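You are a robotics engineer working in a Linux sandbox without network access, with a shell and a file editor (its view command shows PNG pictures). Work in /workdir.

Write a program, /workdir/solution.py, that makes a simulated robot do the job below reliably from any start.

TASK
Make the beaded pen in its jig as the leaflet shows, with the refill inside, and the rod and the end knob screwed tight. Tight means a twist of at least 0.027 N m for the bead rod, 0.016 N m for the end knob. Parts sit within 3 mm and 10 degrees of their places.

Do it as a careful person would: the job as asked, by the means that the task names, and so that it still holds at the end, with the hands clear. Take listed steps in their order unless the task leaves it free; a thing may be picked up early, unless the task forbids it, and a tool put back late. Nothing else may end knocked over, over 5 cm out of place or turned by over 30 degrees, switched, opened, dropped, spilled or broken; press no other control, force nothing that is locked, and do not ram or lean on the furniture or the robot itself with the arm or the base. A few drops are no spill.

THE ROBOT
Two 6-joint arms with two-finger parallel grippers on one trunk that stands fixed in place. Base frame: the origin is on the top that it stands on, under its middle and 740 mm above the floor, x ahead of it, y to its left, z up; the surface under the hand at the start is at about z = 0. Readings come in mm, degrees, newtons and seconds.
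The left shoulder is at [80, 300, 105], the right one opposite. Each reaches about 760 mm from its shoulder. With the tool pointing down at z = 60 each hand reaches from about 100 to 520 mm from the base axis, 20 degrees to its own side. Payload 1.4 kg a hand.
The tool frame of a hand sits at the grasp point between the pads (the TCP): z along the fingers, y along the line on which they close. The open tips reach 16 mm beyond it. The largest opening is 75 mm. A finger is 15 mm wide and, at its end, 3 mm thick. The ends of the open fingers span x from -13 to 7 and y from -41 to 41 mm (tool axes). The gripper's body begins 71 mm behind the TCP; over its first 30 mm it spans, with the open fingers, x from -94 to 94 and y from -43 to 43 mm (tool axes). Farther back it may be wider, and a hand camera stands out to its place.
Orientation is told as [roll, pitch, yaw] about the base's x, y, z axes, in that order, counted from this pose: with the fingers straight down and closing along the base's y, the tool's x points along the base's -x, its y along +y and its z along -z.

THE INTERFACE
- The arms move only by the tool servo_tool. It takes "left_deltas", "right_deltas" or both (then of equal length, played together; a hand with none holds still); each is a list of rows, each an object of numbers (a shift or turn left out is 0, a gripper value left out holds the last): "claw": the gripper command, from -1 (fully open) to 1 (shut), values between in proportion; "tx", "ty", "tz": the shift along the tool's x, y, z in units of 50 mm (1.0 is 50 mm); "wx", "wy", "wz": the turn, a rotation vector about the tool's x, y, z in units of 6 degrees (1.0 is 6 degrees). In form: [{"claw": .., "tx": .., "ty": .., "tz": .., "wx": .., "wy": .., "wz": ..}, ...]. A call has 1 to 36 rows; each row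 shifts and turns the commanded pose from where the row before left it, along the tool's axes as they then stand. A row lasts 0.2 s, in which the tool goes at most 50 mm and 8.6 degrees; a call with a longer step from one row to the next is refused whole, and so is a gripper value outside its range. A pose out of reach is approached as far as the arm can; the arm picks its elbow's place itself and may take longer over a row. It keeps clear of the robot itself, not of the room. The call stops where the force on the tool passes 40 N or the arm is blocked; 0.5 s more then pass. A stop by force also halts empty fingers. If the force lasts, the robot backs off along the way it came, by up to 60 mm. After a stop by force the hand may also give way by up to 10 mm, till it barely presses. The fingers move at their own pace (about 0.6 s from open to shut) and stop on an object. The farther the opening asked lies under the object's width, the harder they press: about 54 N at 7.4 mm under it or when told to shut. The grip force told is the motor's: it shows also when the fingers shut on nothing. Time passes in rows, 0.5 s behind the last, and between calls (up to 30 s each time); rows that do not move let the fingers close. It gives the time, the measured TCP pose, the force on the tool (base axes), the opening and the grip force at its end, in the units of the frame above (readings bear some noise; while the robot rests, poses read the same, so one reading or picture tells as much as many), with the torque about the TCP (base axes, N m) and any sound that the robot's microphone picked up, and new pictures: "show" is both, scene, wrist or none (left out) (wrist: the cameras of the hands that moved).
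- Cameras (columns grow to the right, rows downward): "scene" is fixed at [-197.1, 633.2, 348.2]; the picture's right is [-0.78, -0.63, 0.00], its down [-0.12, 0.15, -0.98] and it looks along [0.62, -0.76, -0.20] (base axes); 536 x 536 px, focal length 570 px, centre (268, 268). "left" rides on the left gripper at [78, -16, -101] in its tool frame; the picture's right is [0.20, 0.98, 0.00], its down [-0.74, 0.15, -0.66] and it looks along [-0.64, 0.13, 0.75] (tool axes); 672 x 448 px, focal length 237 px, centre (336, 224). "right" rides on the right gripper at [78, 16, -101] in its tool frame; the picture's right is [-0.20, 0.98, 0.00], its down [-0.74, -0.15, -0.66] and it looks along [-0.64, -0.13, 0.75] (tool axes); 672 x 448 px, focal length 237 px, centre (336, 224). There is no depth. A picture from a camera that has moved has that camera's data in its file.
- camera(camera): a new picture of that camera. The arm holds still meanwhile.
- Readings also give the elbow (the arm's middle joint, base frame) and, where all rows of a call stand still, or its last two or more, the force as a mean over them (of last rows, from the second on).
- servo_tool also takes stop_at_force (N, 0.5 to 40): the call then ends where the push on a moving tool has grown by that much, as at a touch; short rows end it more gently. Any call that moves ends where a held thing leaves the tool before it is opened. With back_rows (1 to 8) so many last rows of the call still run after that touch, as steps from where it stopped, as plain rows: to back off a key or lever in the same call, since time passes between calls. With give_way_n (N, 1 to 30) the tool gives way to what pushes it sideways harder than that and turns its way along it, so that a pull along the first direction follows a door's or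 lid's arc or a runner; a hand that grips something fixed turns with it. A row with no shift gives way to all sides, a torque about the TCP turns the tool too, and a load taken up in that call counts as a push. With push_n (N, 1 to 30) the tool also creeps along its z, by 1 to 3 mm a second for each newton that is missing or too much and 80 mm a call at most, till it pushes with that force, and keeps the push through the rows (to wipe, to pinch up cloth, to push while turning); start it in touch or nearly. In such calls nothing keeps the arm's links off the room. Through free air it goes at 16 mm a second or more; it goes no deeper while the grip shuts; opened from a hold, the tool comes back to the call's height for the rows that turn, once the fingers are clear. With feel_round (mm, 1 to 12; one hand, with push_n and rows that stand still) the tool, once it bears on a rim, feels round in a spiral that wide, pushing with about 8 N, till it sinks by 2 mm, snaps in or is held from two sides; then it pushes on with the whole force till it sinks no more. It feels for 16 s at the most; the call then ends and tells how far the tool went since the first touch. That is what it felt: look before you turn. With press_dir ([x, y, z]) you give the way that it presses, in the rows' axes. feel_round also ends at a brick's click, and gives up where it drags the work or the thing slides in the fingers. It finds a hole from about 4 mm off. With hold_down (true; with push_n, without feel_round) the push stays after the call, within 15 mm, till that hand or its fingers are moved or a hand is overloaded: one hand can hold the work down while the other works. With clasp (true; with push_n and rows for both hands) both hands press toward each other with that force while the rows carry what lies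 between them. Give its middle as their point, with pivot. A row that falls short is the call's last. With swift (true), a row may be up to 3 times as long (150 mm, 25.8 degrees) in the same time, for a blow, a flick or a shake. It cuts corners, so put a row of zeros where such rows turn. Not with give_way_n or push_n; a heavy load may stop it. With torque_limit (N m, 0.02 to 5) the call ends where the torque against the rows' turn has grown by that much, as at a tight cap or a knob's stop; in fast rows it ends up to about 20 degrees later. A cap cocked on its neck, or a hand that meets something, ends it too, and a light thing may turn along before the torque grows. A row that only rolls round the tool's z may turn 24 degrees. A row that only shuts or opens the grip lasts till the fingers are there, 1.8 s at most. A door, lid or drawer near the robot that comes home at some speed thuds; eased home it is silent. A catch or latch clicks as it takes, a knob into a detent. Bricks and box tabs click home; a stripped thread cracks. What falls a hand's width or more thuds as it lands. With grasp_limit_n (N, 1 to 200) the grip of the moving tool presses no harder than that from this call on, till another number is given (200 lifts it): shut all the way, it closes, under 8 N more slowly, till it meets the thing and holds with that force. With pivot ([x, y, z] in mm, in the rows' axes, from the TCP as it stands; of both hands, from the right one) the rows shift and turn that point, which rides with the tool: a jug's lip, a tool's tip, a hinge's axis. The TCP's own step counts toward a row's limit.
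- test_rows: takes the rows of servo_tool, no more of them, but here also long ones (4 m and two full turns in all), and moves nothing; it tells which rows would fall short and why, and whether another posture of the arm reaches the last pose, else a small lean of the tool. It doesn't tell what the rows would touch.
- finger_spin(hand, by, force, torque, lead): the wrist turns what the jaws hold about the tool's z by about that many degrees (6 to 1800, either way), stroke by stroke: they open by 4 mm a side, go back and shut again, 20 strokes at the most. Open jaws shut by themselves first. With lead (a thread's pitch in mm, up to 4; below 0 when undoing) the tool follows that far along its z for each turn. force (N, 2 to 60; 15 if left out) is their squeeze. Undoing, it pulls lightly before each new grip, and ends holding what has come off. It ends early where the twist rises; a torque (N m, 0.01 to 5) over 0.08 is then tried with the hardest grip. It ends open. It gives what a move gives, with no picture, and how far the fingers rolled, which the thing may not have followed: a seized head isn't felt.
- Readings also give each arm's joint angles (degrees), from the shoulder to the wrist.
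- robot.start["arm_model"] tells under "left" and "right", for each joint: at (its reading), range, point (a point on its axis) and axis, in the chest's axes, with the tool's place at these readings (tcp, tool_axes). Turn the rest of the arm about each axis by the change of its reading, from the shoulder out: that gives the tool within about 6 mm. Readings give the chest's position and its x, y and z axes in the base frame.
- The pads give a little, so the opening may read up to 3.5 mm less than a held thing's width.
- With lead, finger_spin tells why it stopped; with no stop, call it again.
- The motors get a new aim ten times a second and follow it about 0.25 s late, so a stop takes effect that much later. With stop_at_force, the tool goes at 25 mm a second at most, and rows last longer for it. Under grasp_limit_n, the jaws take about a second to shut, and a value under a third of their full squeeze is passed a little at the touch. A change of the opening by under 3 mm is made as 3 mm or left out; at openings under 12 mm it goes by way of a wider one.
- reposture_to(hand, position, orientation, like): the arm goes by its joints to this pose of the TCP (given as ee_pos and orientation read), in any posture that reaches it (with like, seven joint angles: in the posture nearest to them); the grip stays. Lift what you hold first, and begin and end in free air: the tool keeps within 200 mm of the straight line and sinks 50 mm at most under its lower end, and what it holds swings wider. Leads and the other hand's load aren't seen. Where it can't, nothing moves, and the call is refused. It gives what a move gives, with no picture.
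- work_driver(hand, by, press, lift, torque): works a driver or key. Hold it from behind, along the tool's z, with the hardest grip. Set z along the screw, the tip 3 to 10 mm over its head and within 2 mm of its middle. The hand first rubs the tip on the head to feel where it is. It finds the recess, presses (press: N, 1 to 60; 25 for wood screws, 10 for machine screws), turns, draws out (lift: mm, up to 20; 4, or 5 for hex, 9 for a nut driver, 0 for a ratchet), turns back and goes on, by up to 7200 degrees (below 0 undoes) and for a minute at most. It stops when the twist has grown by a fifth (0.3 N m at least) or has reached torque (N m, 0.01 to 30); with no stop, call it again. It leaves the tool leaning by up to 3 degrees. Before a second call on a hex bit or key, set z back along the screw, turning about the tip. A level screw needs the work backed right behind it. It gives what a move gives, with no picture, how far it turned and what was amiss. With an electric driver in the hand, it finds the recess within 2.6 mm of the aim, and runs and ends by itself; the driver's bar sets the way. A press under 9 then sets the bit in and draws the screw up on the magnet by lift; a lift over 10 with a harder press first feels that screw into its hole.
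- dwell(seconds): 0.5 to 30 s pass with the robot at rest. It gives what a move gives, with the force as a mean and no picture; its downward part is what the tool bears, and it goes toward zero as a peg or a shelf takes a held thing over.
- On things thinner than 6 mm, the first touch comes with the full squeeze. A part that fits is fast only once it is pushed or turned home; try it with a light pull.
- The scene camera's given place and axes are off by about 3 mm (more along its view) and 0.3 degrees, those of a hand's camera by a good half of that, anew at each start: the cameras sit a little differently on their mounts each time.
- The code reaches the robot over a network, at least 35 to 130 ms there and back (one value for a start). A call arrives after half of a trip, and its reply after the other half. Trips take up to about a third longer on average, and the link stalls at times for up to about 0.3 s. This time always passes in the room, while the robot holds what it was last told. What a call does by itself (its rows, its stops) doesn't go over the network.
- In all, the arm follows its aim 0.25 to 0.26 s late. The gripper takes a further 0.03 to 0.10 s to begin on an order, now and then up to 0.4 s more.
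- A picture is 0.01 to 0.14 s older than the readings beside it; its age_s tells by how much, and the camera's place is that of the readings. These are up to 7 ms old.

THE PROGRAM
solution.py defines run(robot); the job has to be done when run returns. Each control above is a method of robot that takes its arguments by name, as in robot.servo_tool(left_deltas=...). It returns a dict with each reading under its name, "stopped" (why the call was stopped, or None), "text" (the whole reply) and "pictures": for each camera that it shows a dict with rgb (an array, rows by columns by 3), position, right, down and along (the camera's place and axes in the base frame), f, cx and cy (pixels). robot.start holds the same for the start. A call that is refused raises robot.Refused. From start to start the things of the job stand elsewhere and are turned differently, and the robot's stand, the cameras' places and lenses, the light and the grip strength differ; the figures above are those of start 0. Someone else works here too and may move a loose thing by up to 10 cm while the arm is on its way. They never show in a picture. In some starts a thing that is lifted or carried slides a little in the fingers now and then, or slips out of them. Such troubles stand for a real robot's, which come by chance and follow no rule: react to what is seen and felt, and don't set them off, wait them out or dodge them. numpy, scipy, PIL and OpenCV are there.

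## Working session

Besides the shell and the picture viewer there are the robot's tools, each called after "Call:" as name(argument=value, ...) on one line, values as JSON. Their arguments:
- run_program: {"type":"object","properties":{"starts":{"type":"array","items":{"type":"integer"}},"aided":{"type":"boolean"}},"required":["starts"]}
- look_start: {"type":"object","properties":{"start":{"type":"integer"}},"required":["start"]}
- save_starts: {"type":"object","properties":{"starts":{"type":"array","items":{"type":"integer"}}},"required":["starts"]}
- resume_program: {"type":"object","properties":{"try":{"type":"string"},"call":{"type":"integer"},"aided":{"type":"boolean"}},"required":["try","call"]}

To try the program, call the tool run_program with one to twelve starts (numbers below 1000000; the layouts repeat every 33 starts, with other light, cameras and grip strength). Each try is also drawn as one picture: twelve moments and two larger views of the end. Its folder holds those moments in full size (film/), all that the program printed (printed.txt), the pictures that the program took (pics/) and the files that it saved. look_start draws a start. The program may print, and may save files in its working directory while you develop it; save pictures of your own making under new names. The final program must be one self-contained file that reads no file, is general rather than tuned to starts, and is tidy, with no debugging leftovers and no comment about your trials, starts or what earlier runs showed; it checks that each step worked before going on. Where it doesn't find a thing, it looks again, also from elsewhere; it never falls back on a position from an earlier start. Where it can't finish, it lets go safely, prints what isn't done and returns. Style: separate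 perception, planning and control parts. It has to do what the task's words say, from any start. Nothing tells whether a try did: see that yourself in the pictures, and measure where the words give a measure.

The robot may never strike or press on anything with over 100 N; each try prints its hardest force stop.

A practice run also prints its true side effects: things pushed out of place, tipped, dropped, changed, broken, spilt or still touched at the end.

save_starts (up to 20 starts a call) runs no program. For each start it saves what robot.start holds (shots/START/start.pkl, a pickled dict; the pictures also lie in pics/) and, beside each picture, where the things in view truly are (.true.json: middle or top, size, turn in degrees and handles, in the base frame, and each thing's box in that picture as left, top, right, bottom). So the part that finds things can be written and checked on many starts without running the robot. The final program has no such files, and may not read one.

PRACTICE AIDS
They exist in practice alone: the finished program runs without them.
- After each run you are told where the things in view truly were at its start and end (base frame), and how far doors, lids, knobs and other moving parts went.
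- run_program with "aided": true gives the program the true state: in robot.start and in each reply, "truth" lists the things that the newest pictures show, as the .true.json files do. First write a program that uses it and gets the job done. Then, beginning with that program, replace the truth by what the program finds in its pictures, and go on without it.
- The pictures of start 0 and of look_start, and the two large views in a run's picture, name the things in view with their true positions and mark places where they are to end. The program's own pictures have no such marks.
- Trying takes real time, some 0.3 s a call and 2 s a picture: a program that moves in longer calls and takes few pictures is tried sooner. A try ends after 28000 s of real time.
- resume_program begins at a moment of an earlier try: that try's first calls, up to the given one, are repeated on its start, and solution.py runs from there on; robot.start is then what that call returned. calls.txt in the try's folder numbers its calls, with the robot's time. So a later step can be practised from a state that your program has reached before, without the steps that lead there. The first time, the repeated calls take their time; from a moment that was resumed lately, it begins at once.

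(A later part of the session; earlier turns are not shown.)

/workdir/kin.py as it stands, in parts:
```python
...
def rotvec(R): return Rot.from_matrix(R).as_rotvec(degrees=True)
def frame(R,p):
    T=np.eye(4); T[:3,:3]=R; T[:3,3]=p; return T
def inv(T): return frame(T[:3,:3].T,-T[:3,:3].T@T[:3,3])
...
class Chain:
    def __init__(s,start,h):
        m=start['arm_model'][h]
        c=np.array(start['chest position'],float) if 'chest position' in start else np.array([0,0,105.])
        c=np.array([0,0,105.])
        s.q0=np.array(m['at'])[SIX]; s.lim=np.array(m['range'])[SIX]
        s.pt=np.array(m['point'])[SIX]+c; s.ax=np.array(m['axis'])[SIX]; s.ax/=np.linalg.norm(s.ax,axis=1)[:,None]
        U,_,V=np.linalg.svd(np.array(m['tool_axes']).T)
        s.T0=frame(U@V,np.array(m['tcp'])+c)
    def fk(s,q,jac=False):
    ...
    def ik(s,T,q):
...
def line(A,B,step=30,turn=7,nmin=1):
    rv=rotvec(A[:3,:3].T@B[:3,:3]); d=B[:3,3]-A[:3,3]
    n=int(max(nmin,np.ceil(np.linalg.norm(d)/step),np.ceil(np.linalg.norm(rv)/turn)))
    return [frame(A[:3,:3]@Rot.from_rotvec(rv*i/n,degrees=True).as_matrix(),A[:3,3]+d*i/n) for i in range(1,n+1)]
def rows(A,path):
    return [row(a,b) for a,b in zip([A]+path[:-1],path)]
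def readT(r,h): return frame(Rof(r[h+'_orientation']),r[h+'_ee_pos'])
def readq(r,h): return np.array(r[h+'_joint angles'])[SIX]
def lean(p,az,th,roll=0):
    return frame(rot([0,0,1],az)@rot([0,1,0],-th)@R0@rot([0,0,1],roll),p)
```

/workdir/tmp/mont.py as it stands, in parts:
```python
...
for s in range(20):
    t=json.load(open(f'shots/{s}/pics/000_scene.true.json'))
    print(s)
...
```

```bash
cd /workdir; python3 -c "import matplotlib; print(matplotlib.__version__)"; cat > tmp/an1.py <<'E'
import sys; sys.path.insert(0,'/workdir')
from kin import *
import pickle
np.set_printoptions(precision=2,suppress=True,linewidth=200)
import cv2
W=np.full((1200,1800,3),255,np.uint8)
for a,(s,h) in enumerate([(0,'left'),(0,'right'),(2,'left')]):
    st=pickle.load(open(f'shots/{s}/start.pkl','rb')); C=Chain(st,h)
    L=pickle.load(open(f'runs/005_start{s}/log.pkl','rb'))
    qc=np.array([l['qc'][h] for l in L]); q=np.array([l['q'][h] for l in L])
    qi=np.array([C.ik(l['T'][h],l['q'][h]) for l in L])
    print(s,h,'ik-read',(qi-q).mean(0),(qi-q).std(0))
    R=[i for i,l in enumerate(L) if l['tag']=='rand'][1:]
    for j in range(6):
        up=[ (qi-qc)[i,j] for i in R if qc[i,j]-qc[i-1,j]>1.2]; dn=[(qi-qc)[i,j] for i in R if qc[i,j]-qc[i-1,j]<-1.2]
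        print('  j',j,'up %.2f %.2f dn %.2f %.2f'%(np.mean(up),np.std(up),np.mean(dn),np.std(dn)))
        idx=[i for i,l in enumerate(L) if l['tag']==f'j{j}']; idx=[idx[0]-1]+idx
        x0,y0=j*300+150,a*400+200
        cv2.line(W,(x0-100,y0+100),(x0+100,y0-100),(200,200,200))
        sc=100 if j<3 else 60
        P=[(int(x0+sc*(qc[i,j]-qc[idx[0],j])),int(y0-sc*(qi[i,j]-qc[idx[0],j]))) for i in idx]
        for k in range(len(P)-1): cv2.line(W,P[k],P[k+1],(255,0,0) if k<10 else (0,0,255) if k<30 else (0,150,0)); cv2.circle(W,P[k+1],2,(0,0,0))
    S=[i for i,l in enumerate(L) if l['tag']=='still']
    print('still',np.abs(np.array([qi[i]-qi[i-1] for i in S])).max(0))
cv2.imwrite('tmp/a.png',W)
E
python3 tmp/an1.py
```

```text
0 left ik-read [-0.01  0.01 -0.   -0.   -0.   -0.  ] [0.04 0.05 0.06 0.05 0.05 0.05]
  j 0 up -0.15 0.27 dn 0.17 0.21
  j 1 up -0.17 0.21 dn 0.18 0.15
  j 2 up 0.00 0.11 dn 0.28 0.21
  j 3 up -0.12 0.15 dn 0.14 0.15
  j 4 up -0.11 0.12 dn 0.17 0.16
  j 5 up -0.17 0.16 dn 0.10 0.19
still [0.16 0.14 0.09 0.25 0.14 0.08]
0 right ik-read [ 0.01  0.01 -0.   -0.    0.    0.  ] [0.04 0.05 0.06 0.05 0.05 0.05]
  j 0 up -0.09 0.20 dn 0.10 0.14
  j 1 up -0.11 0.17 dn 0.05 0.21
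  j 2 up -0.03 0.25 dn 0.32 0.26
  j 3 up -0.18 0.15 dn 0.19 0.24
  j 4 up -0.15 0.17 dn 0.17 0.11
  j 5 up -0.18 0.11 dn 0.13 0.23
still [0.11 0.1  0.11 0.14 0.21 0.18]
2 left ik-read [ 0.01 -0.01 -0.01  0.01  0.    0.02] [0.04 0.05 0.06 0.05 0.05 0.05]
  j 0 up -0.16 0.12 dn 0.12 0.11
  j 1 up -0.12 0.13 dn 0.22 0.15
  j 2 up -0.13 0.20 dn 0.30 0.11
  j 3 up -0.19 0.14 dn 0.22 0.16
  j 4 up -0.19 0.17 dn 0.10 0.16
  j 5 up -0.11 0.13 dn 0.12 0.15
still [0.19 0.1  0.15 0.22 0.15 0.13]Traceback (most recent call last):
  File "<string>", line 1, in <module>
    import matplotlib; print(matplotlib.__version__)
    ^^^^^^^^^^^^^^^^^
ModuleNotFoundError: No module named 'matplotlib'
```

View /workdir/tmp/a.png

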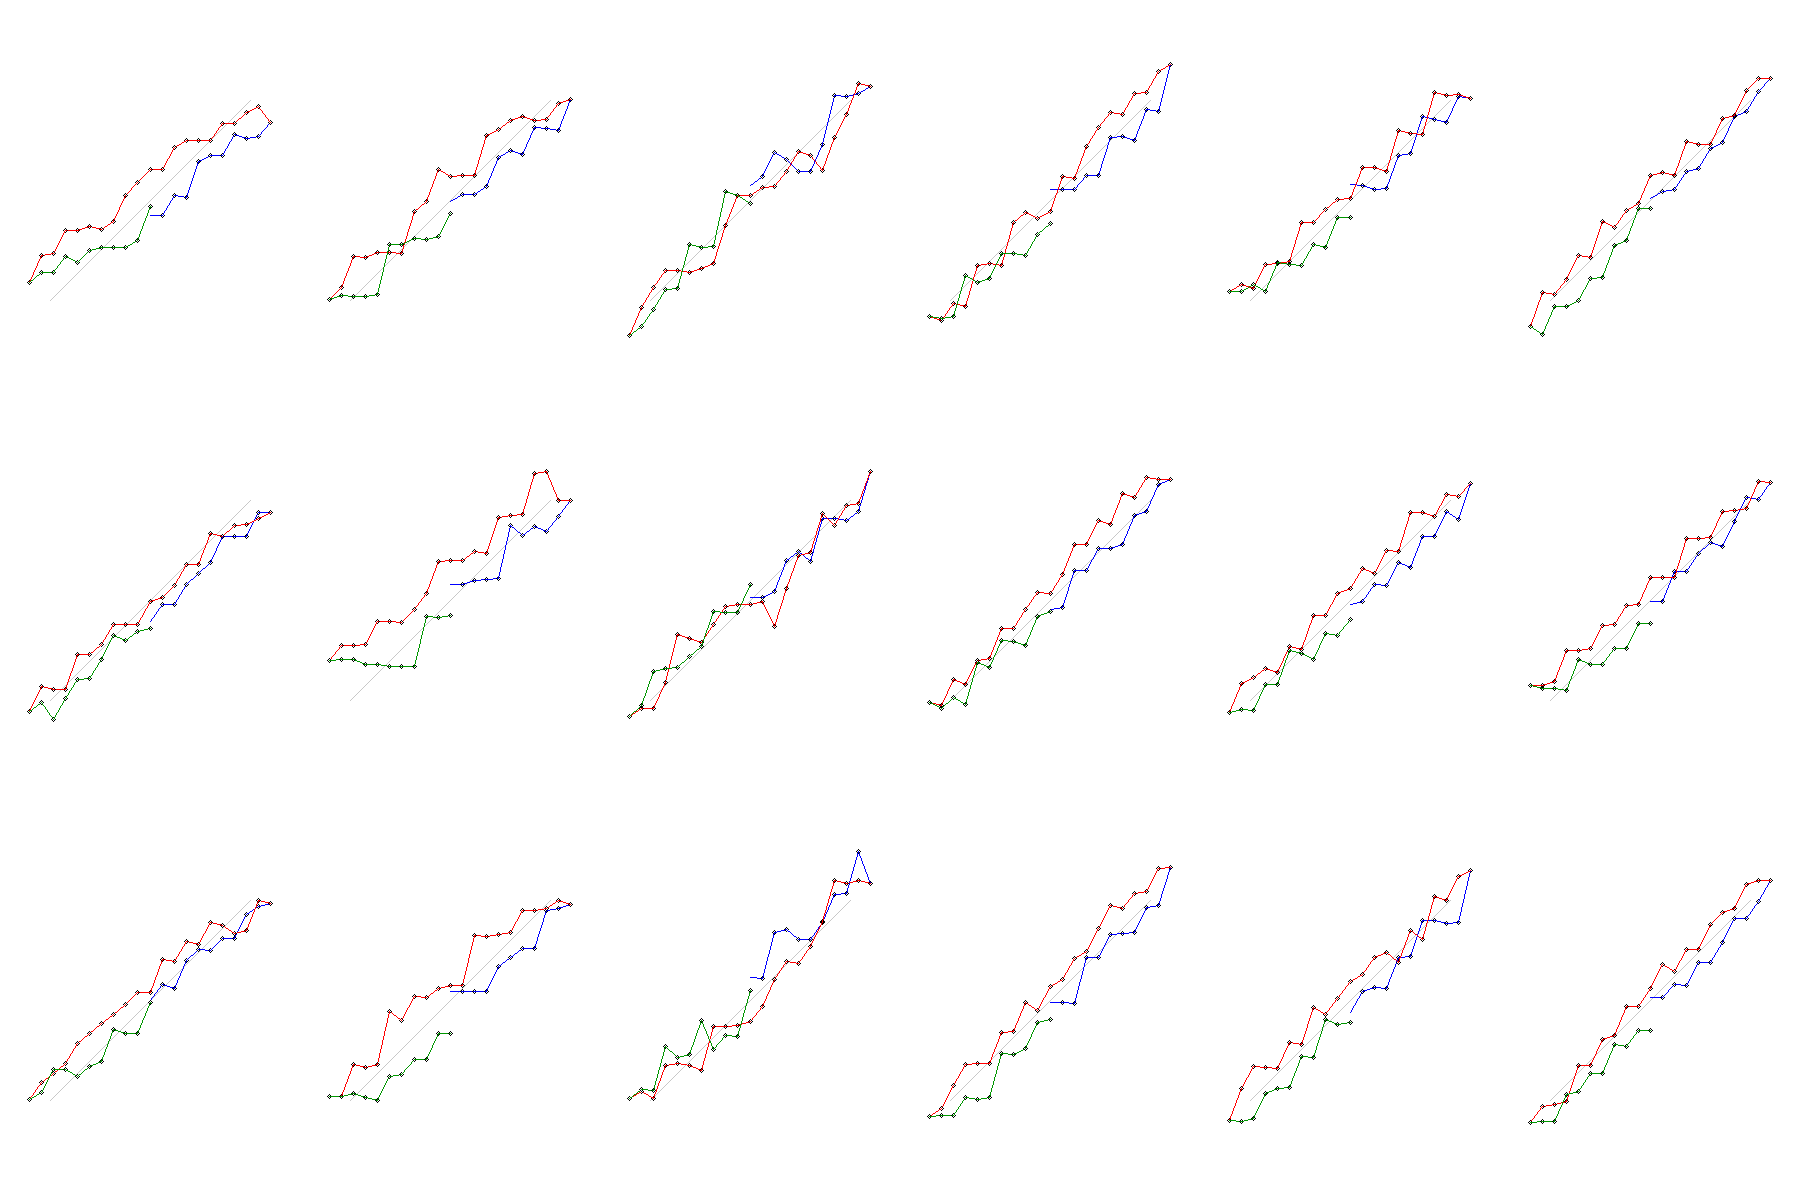

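```bash
cd /workdir
cat > dev.py <<'E'
from kin import *
import pickle
np.set_printoptions(precision=2,suppress=True,linewidth=200)
H=['left','right']; SG=dict(left=1,right=-1)
def radial(h,p): return np.degrees(np.arctan2(p[1]-300*SG[h],p[0]-60))
class Dev:
    def __init__(s,robot):
        s.robot=robot; s.r=robot.start
        st=s.r if 'arm_model' in s.r else pickle.load(open('/workdir/shots/0/start.pkl','rb'))
        s.C={h:Chain(st,h) for h in H}
        s.cmd={h:readT(s.r,h) for h in H}; s.qc={h:s.C[h].ik(s.cmd[h],readq(s.r,h)) for h in H}
        s.shots=[]
    def solve(s,h,T,m=1.5):
        C=s.C[h]; a=radial(h,T[:3,3])*-SG[h]
        for q0 in (s.qc[h],[a,20,80,50,90,0]):
            q=C.ik(T,q0)
            if q is not None and (q>C.lim[:,0]+m).all() and (q<C.lim[:,1]-m).all(): return q
    def play(s,h,path,claw=None,**kw):
        R=rows(s.cmd[h],path)
        if claw is not None: R[0]['claw']=claw
        for i in range(0,len(R),36):
            s.r=s.robot.servo_tool(**{h+'_deltas':R[i:i+36]},**kw)
        s.cmd[h]=path[-1]
        if s.r['stopped']: print('STOP',s.r['stopped']); s.cmd[h]=readT(s.r,h)
        s.qc[h]=s.C[h].ik(s.cmd[h],s.qc[h])
    def joint(s,h,T,**kw):
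        q=s.solve(h,T); assert q is not None,'reach'
        n=int(np.ceil(max(np.abs(q-s.qc[h]).sum()/7,1)))
        s.play(h,[s.C[h].fk(s.qc[h]+(q-s.qc[h])*(i+1)/n) for i in range(n)],**kw)
    def line(s,h,T,step=25,turn=7,**kw):
        P=line(s.cmd[h],T,step,turn)
        assert all(s.solve(h,p,0.3) is not None for p in P),'reach line'
        s.play(h,P,**kw)
    def shot(s,c,tag=''):
        r=s.robot.camera(camera=c); p=r['pictures'][c]
        d=dict(cam=c,tag=tag,pic=p,truth=r.get('truth'),**{k:s.r[k] for k in s.r if k.startswith(('left','right'))})
        d.update({k:r[k] for k in r if k.startswith(('left','right'))})
        s.shots.append(d); return d
    def save(s): pickle.dump(s.shots,open('shots.pkl','wb'))
E
cat > solution.py <<'E'
import sys; sys.path.insert(0,'/workdir')
from dev import *
def run(robot):
    D=Dev(robot)
    tr={o['name']:o for o in robot.start['truth']}
    j=np.array(tr['white bead']['centre'])+[-45,255,-24]
    rng=np.random.default_rng(int(j[0]+j[1]))
    for h in H:
        D.line(h,frame(D.cmd[h][:3,:3],D.cmd[h][:3,3]+[-20,0,20]))
        D.joint(h,lean([300,300*SG[h],200],0,20))
    print(robot.camera(camera='left').keys())
    for h in H:
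        n=0
        while n<24:
            p=j+[rng.uniform(-60,70),rng.uniform(-120,220)*SG[h],rng.uniform(140,200)]
            T=lean(p,radial(h,p)+rng.uniform(-70,70),rng.uniform(-3,25) if n%3 else rng.uniform(20,35))
            q=D.solve(h,T)
            if q is None or p[1]*SG[h]<-90: continue
            if min(D.C[h].fk(D.qc[h]+(q-D.qc[h])*t)[2,3] for t in np.linspace(0,1,12))<135: continue
            D.joint(h,T); D.shot(h,'cal'); n+=1
            if n%4==0: D.shot('scene','cal')
        D.joint(h,lean([300,300*SG[h],200],0,20))
    D.save()
E
```

```text
(no output)
```

Call:
run_program(starts=[2,11,13], aided=true)

```text
start 2: the program ran to its end; ended at 227 s after 115 calls; force stops 0; side effects: none; picture: runs/006_start2/film.png
truly, at the start (base frame, mm): ink refill middle [339.0, 255.0, 39.0], turned -90.0 degrees; teal bead middle [348.0, 62.0, 15.0], turned -38.0 degrees; spacer bead middle [304.0, -80.0, 11.0], turned -110.0 degrees; pink bead middle [405.0, 74.0, 10.0], turned 79.0 degrees; spacer bead middle [328.0, -154.0, 11.0], turned -108.0 degrees; yellow bead middle [380.0, -14.0, 7.0], turned 135.0 degrees; spacer bead middle [373.0, -88.0, 11.0], turned -88.0 degrees; purple bead middle [220.0, -93.0, 7.0], turned 164.0 degrees; bead rod middle [340.0, 300.0, 58.0], turned -90.0 degrees; end knob middle [258.0, 160.0, 7.0], turned -131.0 degrees; white bead middle [385.0, -155.0, 24.0], turned -90.0 degrees; pen barrel middle [340.0, 100.0, 44.0], turned -90.0 degrees; orange bead middle [340.0, -110.0, 24.0], turned -90.0 degrees; leaflet middle [643.0, 29.0, 133.0], turned -92.0 degrees
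truly, at the end (base frame, mm): ink refill middle [339.0, 255.0, 39.0], turned -90.0 degrees; teal bead middle [348.0, 62.0, 15.0], turned -38.0 degrees; spacer bead middle [304.0, -80.0, 11.0], turned -110.0 degrees; pink bead middle [405.0, 74.0, 10.0], turned 79.0 degrees; spacer bead middle [328.0, -154.0, 11.0], turned -108.0 degrees; yellow bead middle [380.0, -14.0, 7.0], turned 135.0 degrees; spacer bead middle [373.0, -88.0, 11.0], turned -88.0 degrees; purple bead middle [220.0, -93.0, 7.0], turned 164.0 degrees; bead rod middle [340.0, 300.0, 58.0], turned -90.0 degrees; end knob middle [258.0, 160.0, 7.0], turned -131.0 degrees; white bead middle [385.0, -155.0, 24.0], turned -90.0 degrees; pen barrel middle [340.0, 100.0, 44.0], turned -90.0 degrees; orange bead middle [340.0, -110.0, 24.0], turned -90.0 degrees; leaflet middle [643.0, 29.0, 133.0], turned -92.0 degrees
dict_keys(['stopped', 'text', 'taken', 'truth', 'pictures'])

start 11: the program ran to its end; ended at 213 s after 115 calls; force stops 0; side effects: none; picture: runs/006_start11/film.png
truly, at the start (base frame, mm): ink refill middle [339.0, 105.0, 39.0], turned -90.0 degrees; teal bead middle [270.0, -173.0, 7.0], turned -163.0 degrees; spacer bead middle [307.0, -227.0, 11.0], turned -88.0 degrees; pink bead middle [347.0, -396.0, 10.0], turned -81.0 degrees; spacer bead middle [328.0, -305.0, 11.0], turned -70.0 degrees; yellow bead middle [408.0, 114.0, 7.0], turned 137.0 degrees; spacer bead middle [294.0, -294.0, 11.0], turned -82.0 degrees; purple bead middle [216.0, -279.0, 7.0], turned -8.0 degrees; bead rod middle [340.0, 150.0, 58.0], turned -90.0 degrees; end knob middle [480.0, -17.0, 7.0], turned 118.0 degrees; white bead middle [385.0, -305.0, 24.0],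 turned -90.0 degrees; orange bead middle [340.0, -260.0, 24.0], turned -90.0 degrees; pen barrel middle [340.0, -50.0, 44.0], turned -90.0 degrees; leaflet middle [636.0, 43.0, 133.0], turned -92.0 degrees
truly, at the end (base frame, mm): ink refill middle [339.0, 105.0, 39.0], turned -90.0 degrees; teal bead middle [270.0, -173.0, 7.0], turned -163.0 degrees; spacer bead middle [307.0, -227.0, 11.0], turned -88.0 degrees; pink bead middle [347.0, -396.0, 10.0], turned -81.0 degrees; spacer bead middle [328.0, -305.0, 11.0], turned -70.0 degrees; yellow bead middle [408.0, 114.0, 7.0], turned 137.0 degrees; spacer bead middle [294.0, -294.0, 11.0], turned -82.0 degrees; purple bead middle [216.0, -279.0, 7.0], turned -8.0 degrees; bead rod middle [340.0, 150.0, 58.0], turned -90.0 degrees; end knob middle [480.0, -17.0, 7.0], turned 118.0 degrees; orange bead middle [340.0, -260.0, 24.0], turned -90.0 degrees; white bead middle [385.0, -305.0, 24.0], turned -90.0 degrees; pen barrel middle [340.0, -50.0, 44.0], turned -90.0 degrees; leaflet middle [636.0, 43.0, 133.0], turned -92.0 degrees
dict_keys(['stopped', 'text', 'taken', 'truth', 'pictures'])

start 13: the program ran to its end; ended at 204 s after 115 calls; force stops 0; side effects: none; picture: runs/006_start13/film.png
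truly, at the start (base frame, mm): ink refill middle [289.0, 205.0, 39.0], turned -90.0 degrees; teal bead middle [207.0, -265.0, 7.0], turned -39.0 degrees; spacer bead middle [328.0, -139.0, 11.0], turned -104.0 degrees; pink bead middle [384.0, 2.0, 10.0], turned 26.0 degrees; spacer bead middle [265.0, -194.0, 11.0], turned -86.0 degrees; yellow bead middle [203.0, -111.0, 7.0], turned -8.0 degrees; spacer bead middle [261.0, -127.0, 11.0], turned -97.0 degrees; purple bead middle [341.0, -60.0, 7.0], turned 31.0 degrees; bead rod middle [290.0, 250.0, 58.0], turned -90.0 degrees; end knob middle [279.0, 144.0, 7.0], turned -32.0 degrees; white bead middle [335.0, -205.0, 24.0], turned -90.0 degrees; orange bead middle [290.0, -160.0, 24.0], turned -90.0 degrees; pen barrel middle [290.0, 50.0, 44.0], turned -90.0 degrees; leaflet middle [581.0, 13.0, 133.0], turned -74.0 degrees
truly, at the end (base frame, mm): ink refill middle [289.0, 205.0, 39.0], turned -90.0 degrees; teal bead middle [207.0, -265.0, 7.0], turned -39.0 degrees; spacer bead middle [328.0, -139.0, 11.0], turned -104.0 degrees; pink bead middle [384.0, 2.0, 10.0], turned 26.0 degrees; spacer bead middle [265.0, -194.0, 11.0], turned -86.0 degrees; yellow bead middle [203.0, -111.0, 7.0], turned -8.0 degrees; spacer bead middle [261.0, -127.0, 11.0], turned -97.0 degrees; purple bead middle [341.0, -60.0, 7.0], turned 31.0 degrees; bead rod middle [290.0, 250.0, 58.0], turned -90.0 degrees; end knob middle [279.0, 144.0, 7.0], turned -32.0 degrees; white bead middle [335.0, -205.0, 24.0], turned -90.0 degrees; orange bead middle [290.0, -160.0, 24.0], turned -90.0 degrees; pen barrel middle [290.0, 50.0, 44.0], turned -90.0 degrees; leaflet middle [581.0, 13.0, 133.0], turned -74.0 degrees
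dict_keys(['stopped', 'text', 'taken', 'truth', 'pictures'])
```

```bash
cd /workdir; cat > viz.py <<'E'
import numpy as np, cv2, pickle
from kin import *
def camT(p): 
    U,_,V=np.linalg.svd(np.array([p['right'],p['down'],p['along']]).T); return frame(U@V,p['position'])
def proj(T,p,X):
    c=(np.atleast_2d(X)-T[:3,3])@T[:3,:3]
    return np.c_[p['cx']+p['f']*c[:,0]/c[:,2]-.5,p['cy']+p['f']*c[:,1]/c[:,2]-.5],c[:,2]
def grid(I,n,path='/workdir/tmp/a.png'):
    h=max(i.shape[0] for i in I); w=max(i.shape[1] for i in I)
    M=np.zeros((h*((len(I)+n-1)//n),w*n,3),np.uint8)
    for k,i in enumerate(I): M[k//n*h:k//n*h+i.shape[0],k%n*w:k%n*w+i.shape[1]]=i
    cv2.imwrite(path,M[...,::-1])
def crop(im,c,r,z,label=None,ry=None):
    ry=ry or r
    M=np.array([[z,0,z*(r-c[0])],[0,z,z*(ry-c[1])]],float)
    o=cv2.warpAffine(im,M,(int(2*r*z),int(2*ry*z)),flags=cv2.INTER_CUBIC)
    if label is not None: cv2.putText(o,str(label),(3,14),0,0.45,(0,255,255),1)
    return o
E
python3 - <<'E'
from viz import *
S=pickle.load(open('runs/006_start11/shots.pkl','rb'))
I=[]
for k,s in enumerate([s for s in S if s['cam']!='scene'][::8]):
    p=s['pic']; im=p['rgb'].copy(); T=camT(p)
    for o in s['truth']:
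        uv,z=proj(T,p,o['centre'])
        if z[0]>0: cv2.circle(im,tuple(uv[0].astype(int).tolist()),3,(0,255,0),1)
    I.append(im)
grid(I,3)
E
```

```text
(no output)
```

View /workdir/tmp/a.png

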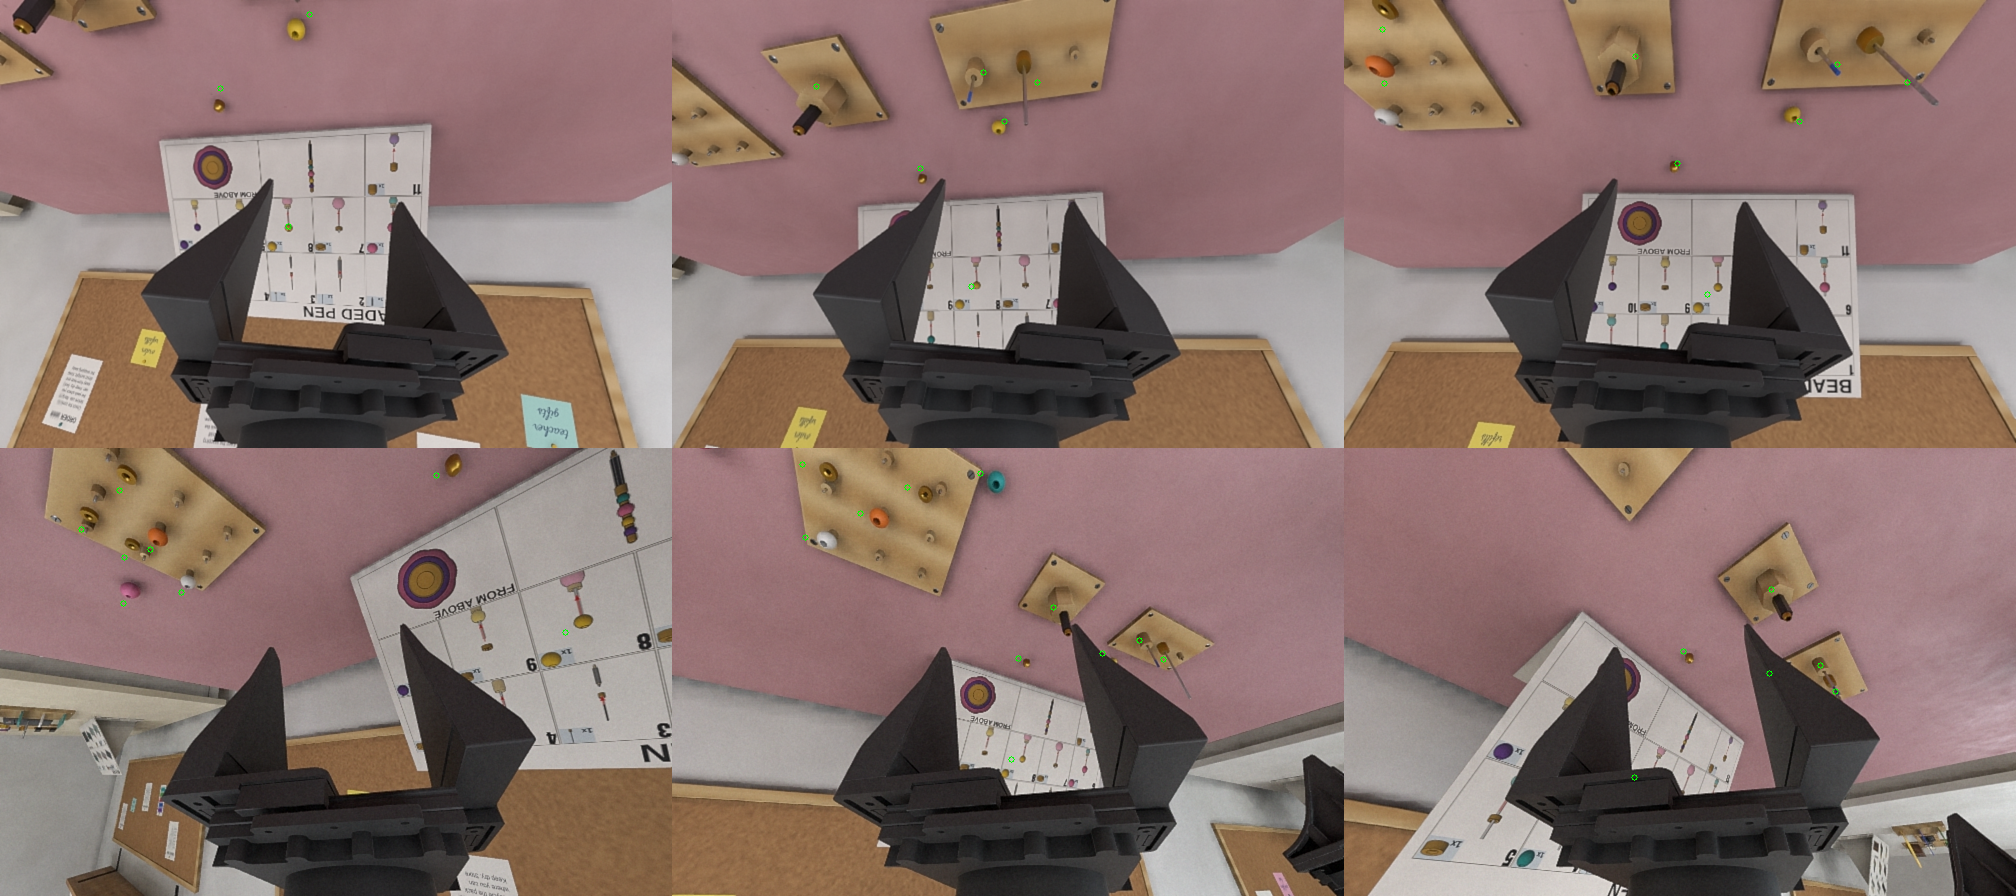

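```bash
cd /workdir; python3 - <<'E'
from viz import *
import json
acc=[];ref=None
xs=np.arange(100,-100,-1/3); ys=np.arange(300,-310,-1/3)
for s in [13,2,8,9,12,14,15,19,11,21,28,29,23]:
    d=pickle.load(open(f'shots/{s}/start.pkl','rb')); p=d['pictures']['scene'] if 'pictures' in d else d['scene']
    t={o['name']:o for o in json.load(open(f'shots/{s}/pics/000_scene.true.json'))['things']}
    j=np.array(t['bead rod']['centre'])-[0,200,58]
    X,Y=np.meshgrid(xs,ys,indexing='ij')
    uv,_=proj(camT(p),p,np.c_[X.ravel()+j[0],Y.ravel()+j[1],np.full(X.size,8.)])
    im=cv2.remap(p['rgb'],uv[:,0].reshape(X.shape).astype('f'),uv[:,1].reshape(X.shape).astype('f'),cv2.INTER_CUBIC)
    g=(im[...,1].astype('f')-im[...,2])/(im.sum(2)+1.).astype('f')
    if ref is None: ref=g
    W=np.eye(2,3,dtype='f'); _,W=cv2.findTransformECC(ref,g,W,cv2.MOTION_AFFINE,(3,100,1e-5),None,15)
    acc.append(cv2.warpAffine(im,W,im.shape[1::-1],flags=cv2.WARP_INVERSE_MAP|cv2.INTER_LINEAR)); print(s,W.ravel().round(3))
M=np.median(acc,0).astype('u1')
for y in range(-300,301,20): cv2.line(M,((300-y)*3,0),((300-y)*3,12),(0,0,255)); cv2.putText(M,str(y),((300-y)*3-10,25),0,.4,(0,0,255))
for x in range(-80,81,20): cv2.line(M,(0,(100-x)*3),(12,(100-x)*3),(0,0,255)); cv2.putText(M,str(x),(14,(100-x)*3+4),0,.4,(0,0,255))
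cv2.imwrite('tmp/a.png',M[...,::-1])
E
```

```text
13 [1. 0. 0. 0. 1. 0.]
2 [ 9.930e-01  5.000e-03 -3.570e+00 -2.000e-03  1.003e+00  3.390e+00]
8 [ 1.0010e+00  3.0000e-03 -1.4674e+01 -5.0000e-03  9.8000e-01 -1.3884e+01]
9 [ 9.9500e-01 -1.1000e-02  2.6345e+01  2.0000e-03  1.0020e+00 -7.3360e+00]
12 [ 9.950e-01 -5.000e-03  4.366e+00 -1.000e-03  9.960e-01 -4.785e+00]
14 [ 9.9800e-01 -6.0000e-03  2.7160e+00  0.0000e+00  9.9600e-01 -1.3684e+01]
15 [ 1.0010e+00  3.0000e-03  3.8420e+00 -3.0000e-03  1.0000e+00 -1.3622e+01]
19 [ 9.990e-01 -1.000e-03  2.200e-02 -4.000e-03  1.006e+00 -5.239e+00]
11 [ 9.9900e-01 -6.0000e-03 -1.3700e+01 -1.0000e-03  1.0010e+00 -2.0095e+01]
21 [ 1.001e+00 -4.000e-03 -6.661e+00 -0.000e+00  9.930e-01 -1.401e+00]
28 [ 9.9600e-01 -6.0000e-03  1.3596e+01  2.0000e-03  9.9000e-01 -6.2780e+00]
29 [ 1.0000e+00 -1.1000e-02  9.5730e+00  3.0000e-03  9.9400e-01 -3.5658e+01]
23 [ 1.0070e+00  3.0000e-03 -1.9156e+01 -4.0000e-03  1.0000e+00 -1.5992e+01]
```

View /workdir/tmp/a.png

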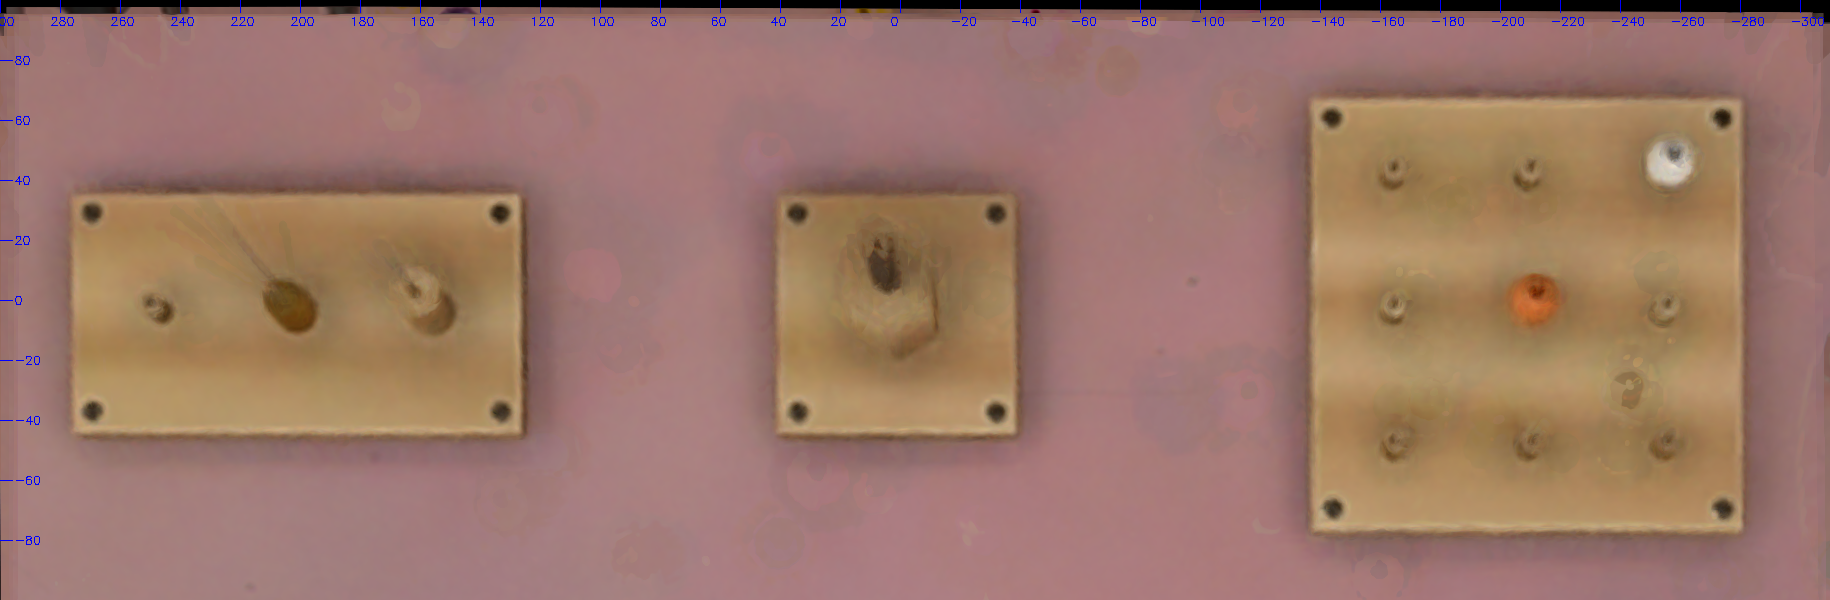

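```bash
cd /workdir
cat > reg.py <<'E'
import numpy as np, cv2
from kin import *
from viz import *
BOARDS=[(0,200,40,75),(0,0,40,40),(0,-210,72,72)]
SCREWS=np.array([[cx+a*(hx-7),cy+b*(hy-7),8.3] for cx,cy,hx,hy in BOARDS for a in(-1,1) for b in(-1,1)])
def woodmap(rgb):
    f=cv2.GaussianBlur(rgb.astype('f'),(0,0),1.0)+6
    w=np.log(f[...,1]/f[...,2]); r=np.log(f[...,0]/f[...,1]); v=f.mean(2)
    top=np.s_[:170]
    w0=np.median(w[top]); r0=np.median(r[top]); v0=np.median(v[top])
    wood=np.clip((w-w0-0.15)/0.1,-1,1)
    table=(np.abs(w-w0)<0.15)&(np.abs(r-r0)<0.15)
    S=np.where(wood>0,wood,np.where(table,wood,-0.3)); S[(v<0.55*v0)&(r<r0-0.2)&(wood<0)]=0
    return S.astype('f')
def ring(d,z,n=12):
    P=[]
    for cx,cy,hx,hy in BOARDS:
        for t in np.linspace(-1,1,n):
            for s in(-1,1): P+=[[cx+t*(hx+d),cy+s*(hy+d),z],[cx+s*(hx+d),cy+t*(hy+d),z]]
    return np.array(P)
INS=np.vstack([ring(-4,8),ring(-16,8,6)]); OUT=np.vstack([ring(6,2),ring(18,0,6)])
def coarse(p,T,span=8,step=1.0):
    S=woodmap(p['rgb']); Hh,W=S.shape
    X=np.vstack([INS,OUT]); sg=np.r_[np.ones(len(INS)),-np.ones(len(OUT))]
    c=(X-T[:3,3])@T[:3,:3]; ok=c[:,2]>30; c=c[ok]; sg=sg[ok]
    g=np.arange(-span,span+.01,step); G=np.stack(np.meshgrid(g,g,g),-1).reshape(-1,3)
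    R=Rot.from_rotvec(G,degrees=True).as_matrix()
    cc=c@R
    u=np.round(p['cx']+p['f']*cc[...,0]/cc[...,2]).astype(int); v=np.round(p['cy']+p['f']*cc[...,1]/cc[...,2]).astype(int)
    ins=(u>=0)&(u<W)&(v>=0)&(v<Hh)&(cc[...,2]>1)
    val=S[np.clip(v,0,Hh-1),np.clip(u,0,W-1)]
    sc=(np.where(sg>0,np.where(val>0,val,2*val),np.where(val>0,-2*val,-0.3*val))*ins).sum(1)-0.05*(G**2).sum(1)
    k=sc.argmax(); return frame(T[:3,:3]@R[k],T[:3,3]),sc[k]
def screws(p,T,reach):
    g=p['rgb'][...,0].astype('f'); out=[]
    uv,z=proj(T,p,SCREWS); st=0.5
    for i,X in enumerate(SCREWS):
        if z[i]<40 or not(3<uv[i,0]<g.shape[1]-4 and 3<uv[i,1]<g.shape[0]-4): continue
        a=np.arange(-reach-6,reach+6.01,st); A,B=np.meshgrid(a,a)
        q,_=proj(T,p,X+np.c_[A.ravel(),B.ravel(),0*A.ravel()])
        P=cv2.remap(p['rgb'].astype('f'),q[:,0].reshape(A.shape).astype('f'),q[:,1].reshape(A.shape).astype('f'),cv2.INTER_CUBIC,borderMode=cv2.BORDER_REPLICATE)
        y=(P[...,0]+P[...,1])/2-P[...,2]
        b=np.arange(-6,6.01,st); r=np.hypot(*np.meshgrid(b,b))
        t=np.clip((r-3.5)/1.5+.5,0,1).astype('f'); m=(r<6.1).astype('f')
        t=(t-(t*m).sum()/m.sum())*m; t/=np.linalg.norm(t)
        num=cv2.matchTemplate(y,t,cv2.TM_CCORR); s1=cv2.matchTemplate(y,m,cv2.TM_CCORR); s2=cv2.matchTemplate(y*y,m,cv2.TM_CCORR)
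        ncc=num/np.sqrt(np.maximum(s2-s1**2/m.sum(),1)+m.sum()*9)
        ncc[s1/m.sum()<0.45*np.percentile(y,90)]=0
        k=np.unravel_index(ncc.argmax(),ncc.shape)
        if ncc[k]<0.6 or min(k)==0 or max(k)==len(ncc)-1: continue
        sub=lambda l,c,r:(l-r)/(2*(l-2*c+r)-1e-9)
        dy=k[0]+sub(*ncc[k[0]-1:k[0]+2,k[1]]); dx=k[1]+sub(*ncc[k[0],k[1]-1:k[1]+2])
        out.append((i,proj(T,p,X+[dx*st-reach,dy*st-reach,0])[0][0],ncc[k]))
    return out
from scipy.optimize import least_squares
def pnp(p,T,obs,sp=15,sr=5):
    X=SCREWS[[o[0] for o in obs]]; U=np.array([o[1] for o in obs])
    mk=lambda x:frame(T[:3,:3]@Rot.from_rotvec(x[3:],degrees=True).as_matrix(),T[:3,3]+x[:3])
    f=lambda x:np.r_[(proj(mk(x),p,X)[0]-U).ravel()/0.3,x[:3]/sp,x[3:]/sr]
    s=least_squares(f,np.zeros(6),loss='soft_l1',f_scale=2)
    return mk(s.x),s.fun[:-6].reshape(-1,2)*0.3,np.sqrt(np.diag(np.linalg.inv(s.jac.T@s.jac)))
def register(p,T):
    T,sc=coarse(p,T)
    for reach in(7,3,2):
        obs=screws(p,T,reach)
        if len(obs)<4: return None
        T,res,sd=pnp(p,T,obs)
    return T,obs,res,sd
E
cat > tmp/an2.py <<'E'
import sys; sys.path.insert(0,'/workdir')
from reg import *
from dev import *
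out=[]
for st,j in [(11,[340,-50,0]),(2,[340,100,0]),(13,[290,50,0])]:
  S=pickle.load(open(f'runs/006_start{st}/shots.pkl','rb'))
  for k,s in enumerate(S):
    h=s['cam']
    if h=='scene': continue
    p=s['pic']; T0=camT(p); Ts=T0.copy(); Ts[:3,3]-=j
    r=register(p,Ts)
    if r is None or len(r[1])<6: continue
    T,obs,res,sd=r; T[:3,3]+=j
    Tt=readT(s,h); M=inv(Tt)@T0; True_=T@inv(M); E=inv(Tt)@True_
    out.append(dict(st=st,k=k,h=h,q=readq(s,h),Tt=Tt,M=M,T=T,obs=obs,res=res,sd=sd,j=j))
    if st==11: print(st,k,h[0],len(obs),'rms %.2f'%np.sqrt((res**2).mean()),readq(s,h).round(0),'dp',(True_[:3,3]-Tt[:3,3]).round(1),'dr(tool)',rotvec(E[:3,:3]).round(1),'sd',sd[:3].max().round(1))
  print(st,len(out),M[:3,3])
pickle.dump(out,open('tmp/pnp.pkl','wb'))
E
python3 tmp/an2.py
```

```text
11 1 l 8 rms 0.09 [ 39.  12.  87.  81.  90. -27.] dp [3.  5.8 1.8] dr(tool) [-0.4  1.3  4.1] sd 1.9
11 2 l 6 rms 0.07 [ 41.  24.  72.  86.  90. -16.] dp [2.1 5.6 1.6] dr(tool) [-1.1  1.1  4. ] sd 3.9
11 3 l 6 rms 0.06 [ 29. -11. 114.  44.  96.   8.] dp [-2.9  4.  -3.5] dr(tool) [-0.7  1.   4.7] sd 0.9
11 5 l 7 rms 0.04 [43. 15. 80. 64. 91.  2.] dp [ 0.5  7.1 -1.8] dr(tool) [-1.   1.3  4.4] sd 1.1
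11 10 l 6 rms 0.08 [31.  8. 83. 73. 94. 14.] dp [-2.3  5.  -0.6] dr(tool) [-0.9  1.   4.4] sd 1.5
11 11 l 6 rms 0.03 [35. -3. 98. 58. 92.  3.] dp [-1.3  6.3 -2.7] dr(tool) [-0.9  1.2  4.4] sd 1.5
11 12 l 6 rms 0.07 [ 22.  11.  77.  72.  76. -35.] dp [-1.2  4.1 -0.8] dr(tool) [0.1 1.4 4.2] sd 2.0
11 16 l 8 rms 0.09 [ 32.  -8. 101.  62.  94.  10.] dp [-3.1  4.4 -1.9] dr(tool) [-0.9  1.   4.6] sd 0.9
11 17 l 7 rms 0.07 [ 44.  30.  58.  83.  83. -38.] dp [ 3.2  7.1 -0.2] dr(tool) [-0.1  1.7  4.1] sd 1.9
11 18 l 9 rms 0.11 [ 57.  21.  72.  68. 113.  49.] dp [-0.6  6.6 -3.2] dr(tool) [-1.6  0.1  5.1] sd 0.7
11 21 l 7 rms 0.10 [38. -4. 97. 64. 93.  7.] dp [-1.4  6.1 -2.1] dr(tool) [-0.9  1.1  4.6] sd 1.6
11 25 l 8 rms 0.09 [46. 34. 54. 81. 96. 27.] dp [-1.4  5.5 -1. ] dr(tool) [-1.4  0.7  4.7] sd 0.9
11 26 l 9 rms 0.09 [ 55.  18.  70.  79. 107.  55.] dp [-1.2  6.1 -2.3] dr(tool) [-1.8 -0.2  4.8] sd 1.1
11 27 l 9 rms 0.08 [40. 22. 71. 84. 91.  7.] dp [-0.1  5.2  1.3] dr(tool) [-1.1  1.1  4.4] sd 1.7
11 28 l 9 rms 0.11 [56. 15. 73. 70. 99. 21.] dp [ 1.1  8.  -3.1] dr(tool) [-1.4  1.   4.7] sd 1.1
11 31 r 6 rms 0.06 [ 23. -10. 104.  70.  76. -42.] dp [-1.5 -5.6 -1.1] dr(tool) [ 1.3  2.6 -0. ] sd 1.4
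11 32 r 8 rms 0.08 [ 24. -14. 106.  65.  82. -19.] dp [-1.4 -5.6 -1.3] dr(tool) [ 2.1  2.  -0. ] sd 1.0
11 35 r 6 rms 0.05 [ 38.   4.  93.  66.  75. -40.] dp [ 1.  -7.2 -1.6] dr(tool) [1.5 3.1 0.1] sd 1.7
11 36 r 7 rms 0.07 [ 12.   9.  90.  63.  74. -40.] dp [-3.  -4.1 -1. ] dr(tool) [1.1 2.3 0.1] sd 1.3
11 38 r 6 rms 0.04 [ 38.  15.  81.  79.  78. -68.] dp [ 1.7 -5.7  0.4] dr(tool) [-0.3  3.3 -0. ] sd 2.0
11 40 r 9 rms 0.12 [34.  1. 88. 78. 89. -5.] dp [-0.9 -5.2 -0.2] dr(tool) [ 2.6  1.5 -0.5] sd 1.5
11 42 r 6 rms 0.04 [29.  8. 82. 86. 96. 54.] dp [-0.8 -3.2  0.4] dr(tool) [ 2.6 -1.3 -0.5] sd 1.7
11 45 r 6 rms 0.11 [ 51.  28.  56.  81. 106.  46.] dp [ 0.9 -5.4 -1.3] dr(tool) [ 3.1 -1.  -0.8] sd 1.8
11 46 r 7 rms 0.05 [43. 31. 53. 80. 93. 10.] dp [-0.5 -4.1 -0.9] dr(tool) [ 3.1  1.1 -0.6] sd 1.7
11 47 r 7 rms 0.10 [44. 14. 80. 79. 90. -4.] dp [ 1.1 -6.3  0.2] dr(tool) [ 3.   1.6 -0.2] sd 1.9
11 48 r 8 rms 0.06 [ 41.  -1. 100.  67. 106.  47.] dp [-0.2 -4.2 -0.2] dr(tool) [ 2.8 -0.9 -0.9] sd 0.8
11 50 r 7 rms 0.06 [ 29.  27.  61.  86.  87. -31.] dp [-1.  -4.   1.7] dr(tool) [ 1.8  2.5 -0.3] sd 2.6
11 51 r 8 rms 0.09 [33.  6. 90. 66. 90.  0.] dp [-0.7 -5.5 -0.5] dr(tool) [ 2.7  1.5 -0.3] sd 1.2
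11 55 r 6 rms 0.09 [ 35.  -5.  94.  75.  80. -31.] dp [-0.3 -5.9 -1.9] dr(tool) [ 1.8  2.5 -0.2] sd 2.4
11 56 r 7 rms 0.09 [ 41. -10.  99.  62.  89.  -2.] dp [ 0.5 -5.9 -2.5] dr(tool) [ 2.7  1.7 -0.4] sd 1.5
11 57 r 6 rms 0.07 [ 28.  17.  72.  76.  78. -38.] dp [-1.3 -4.9 -0.3] dr(tool) [ 1.4  2.7 -0.1] sd 2.0
11 58 r 9 rms 0.11 [  9.   7.  90.  63.  80. -28.] dp [-3.4 -2.1 -0.7] dr(tool) [ 1.4  2.2 -0.1] sd 1.1
11 32 [  76.51   15.58 -100.93]
2 59 [  78.38   15.15 -101.76]
13 85 [  77.04   14.7  -101.11]
```

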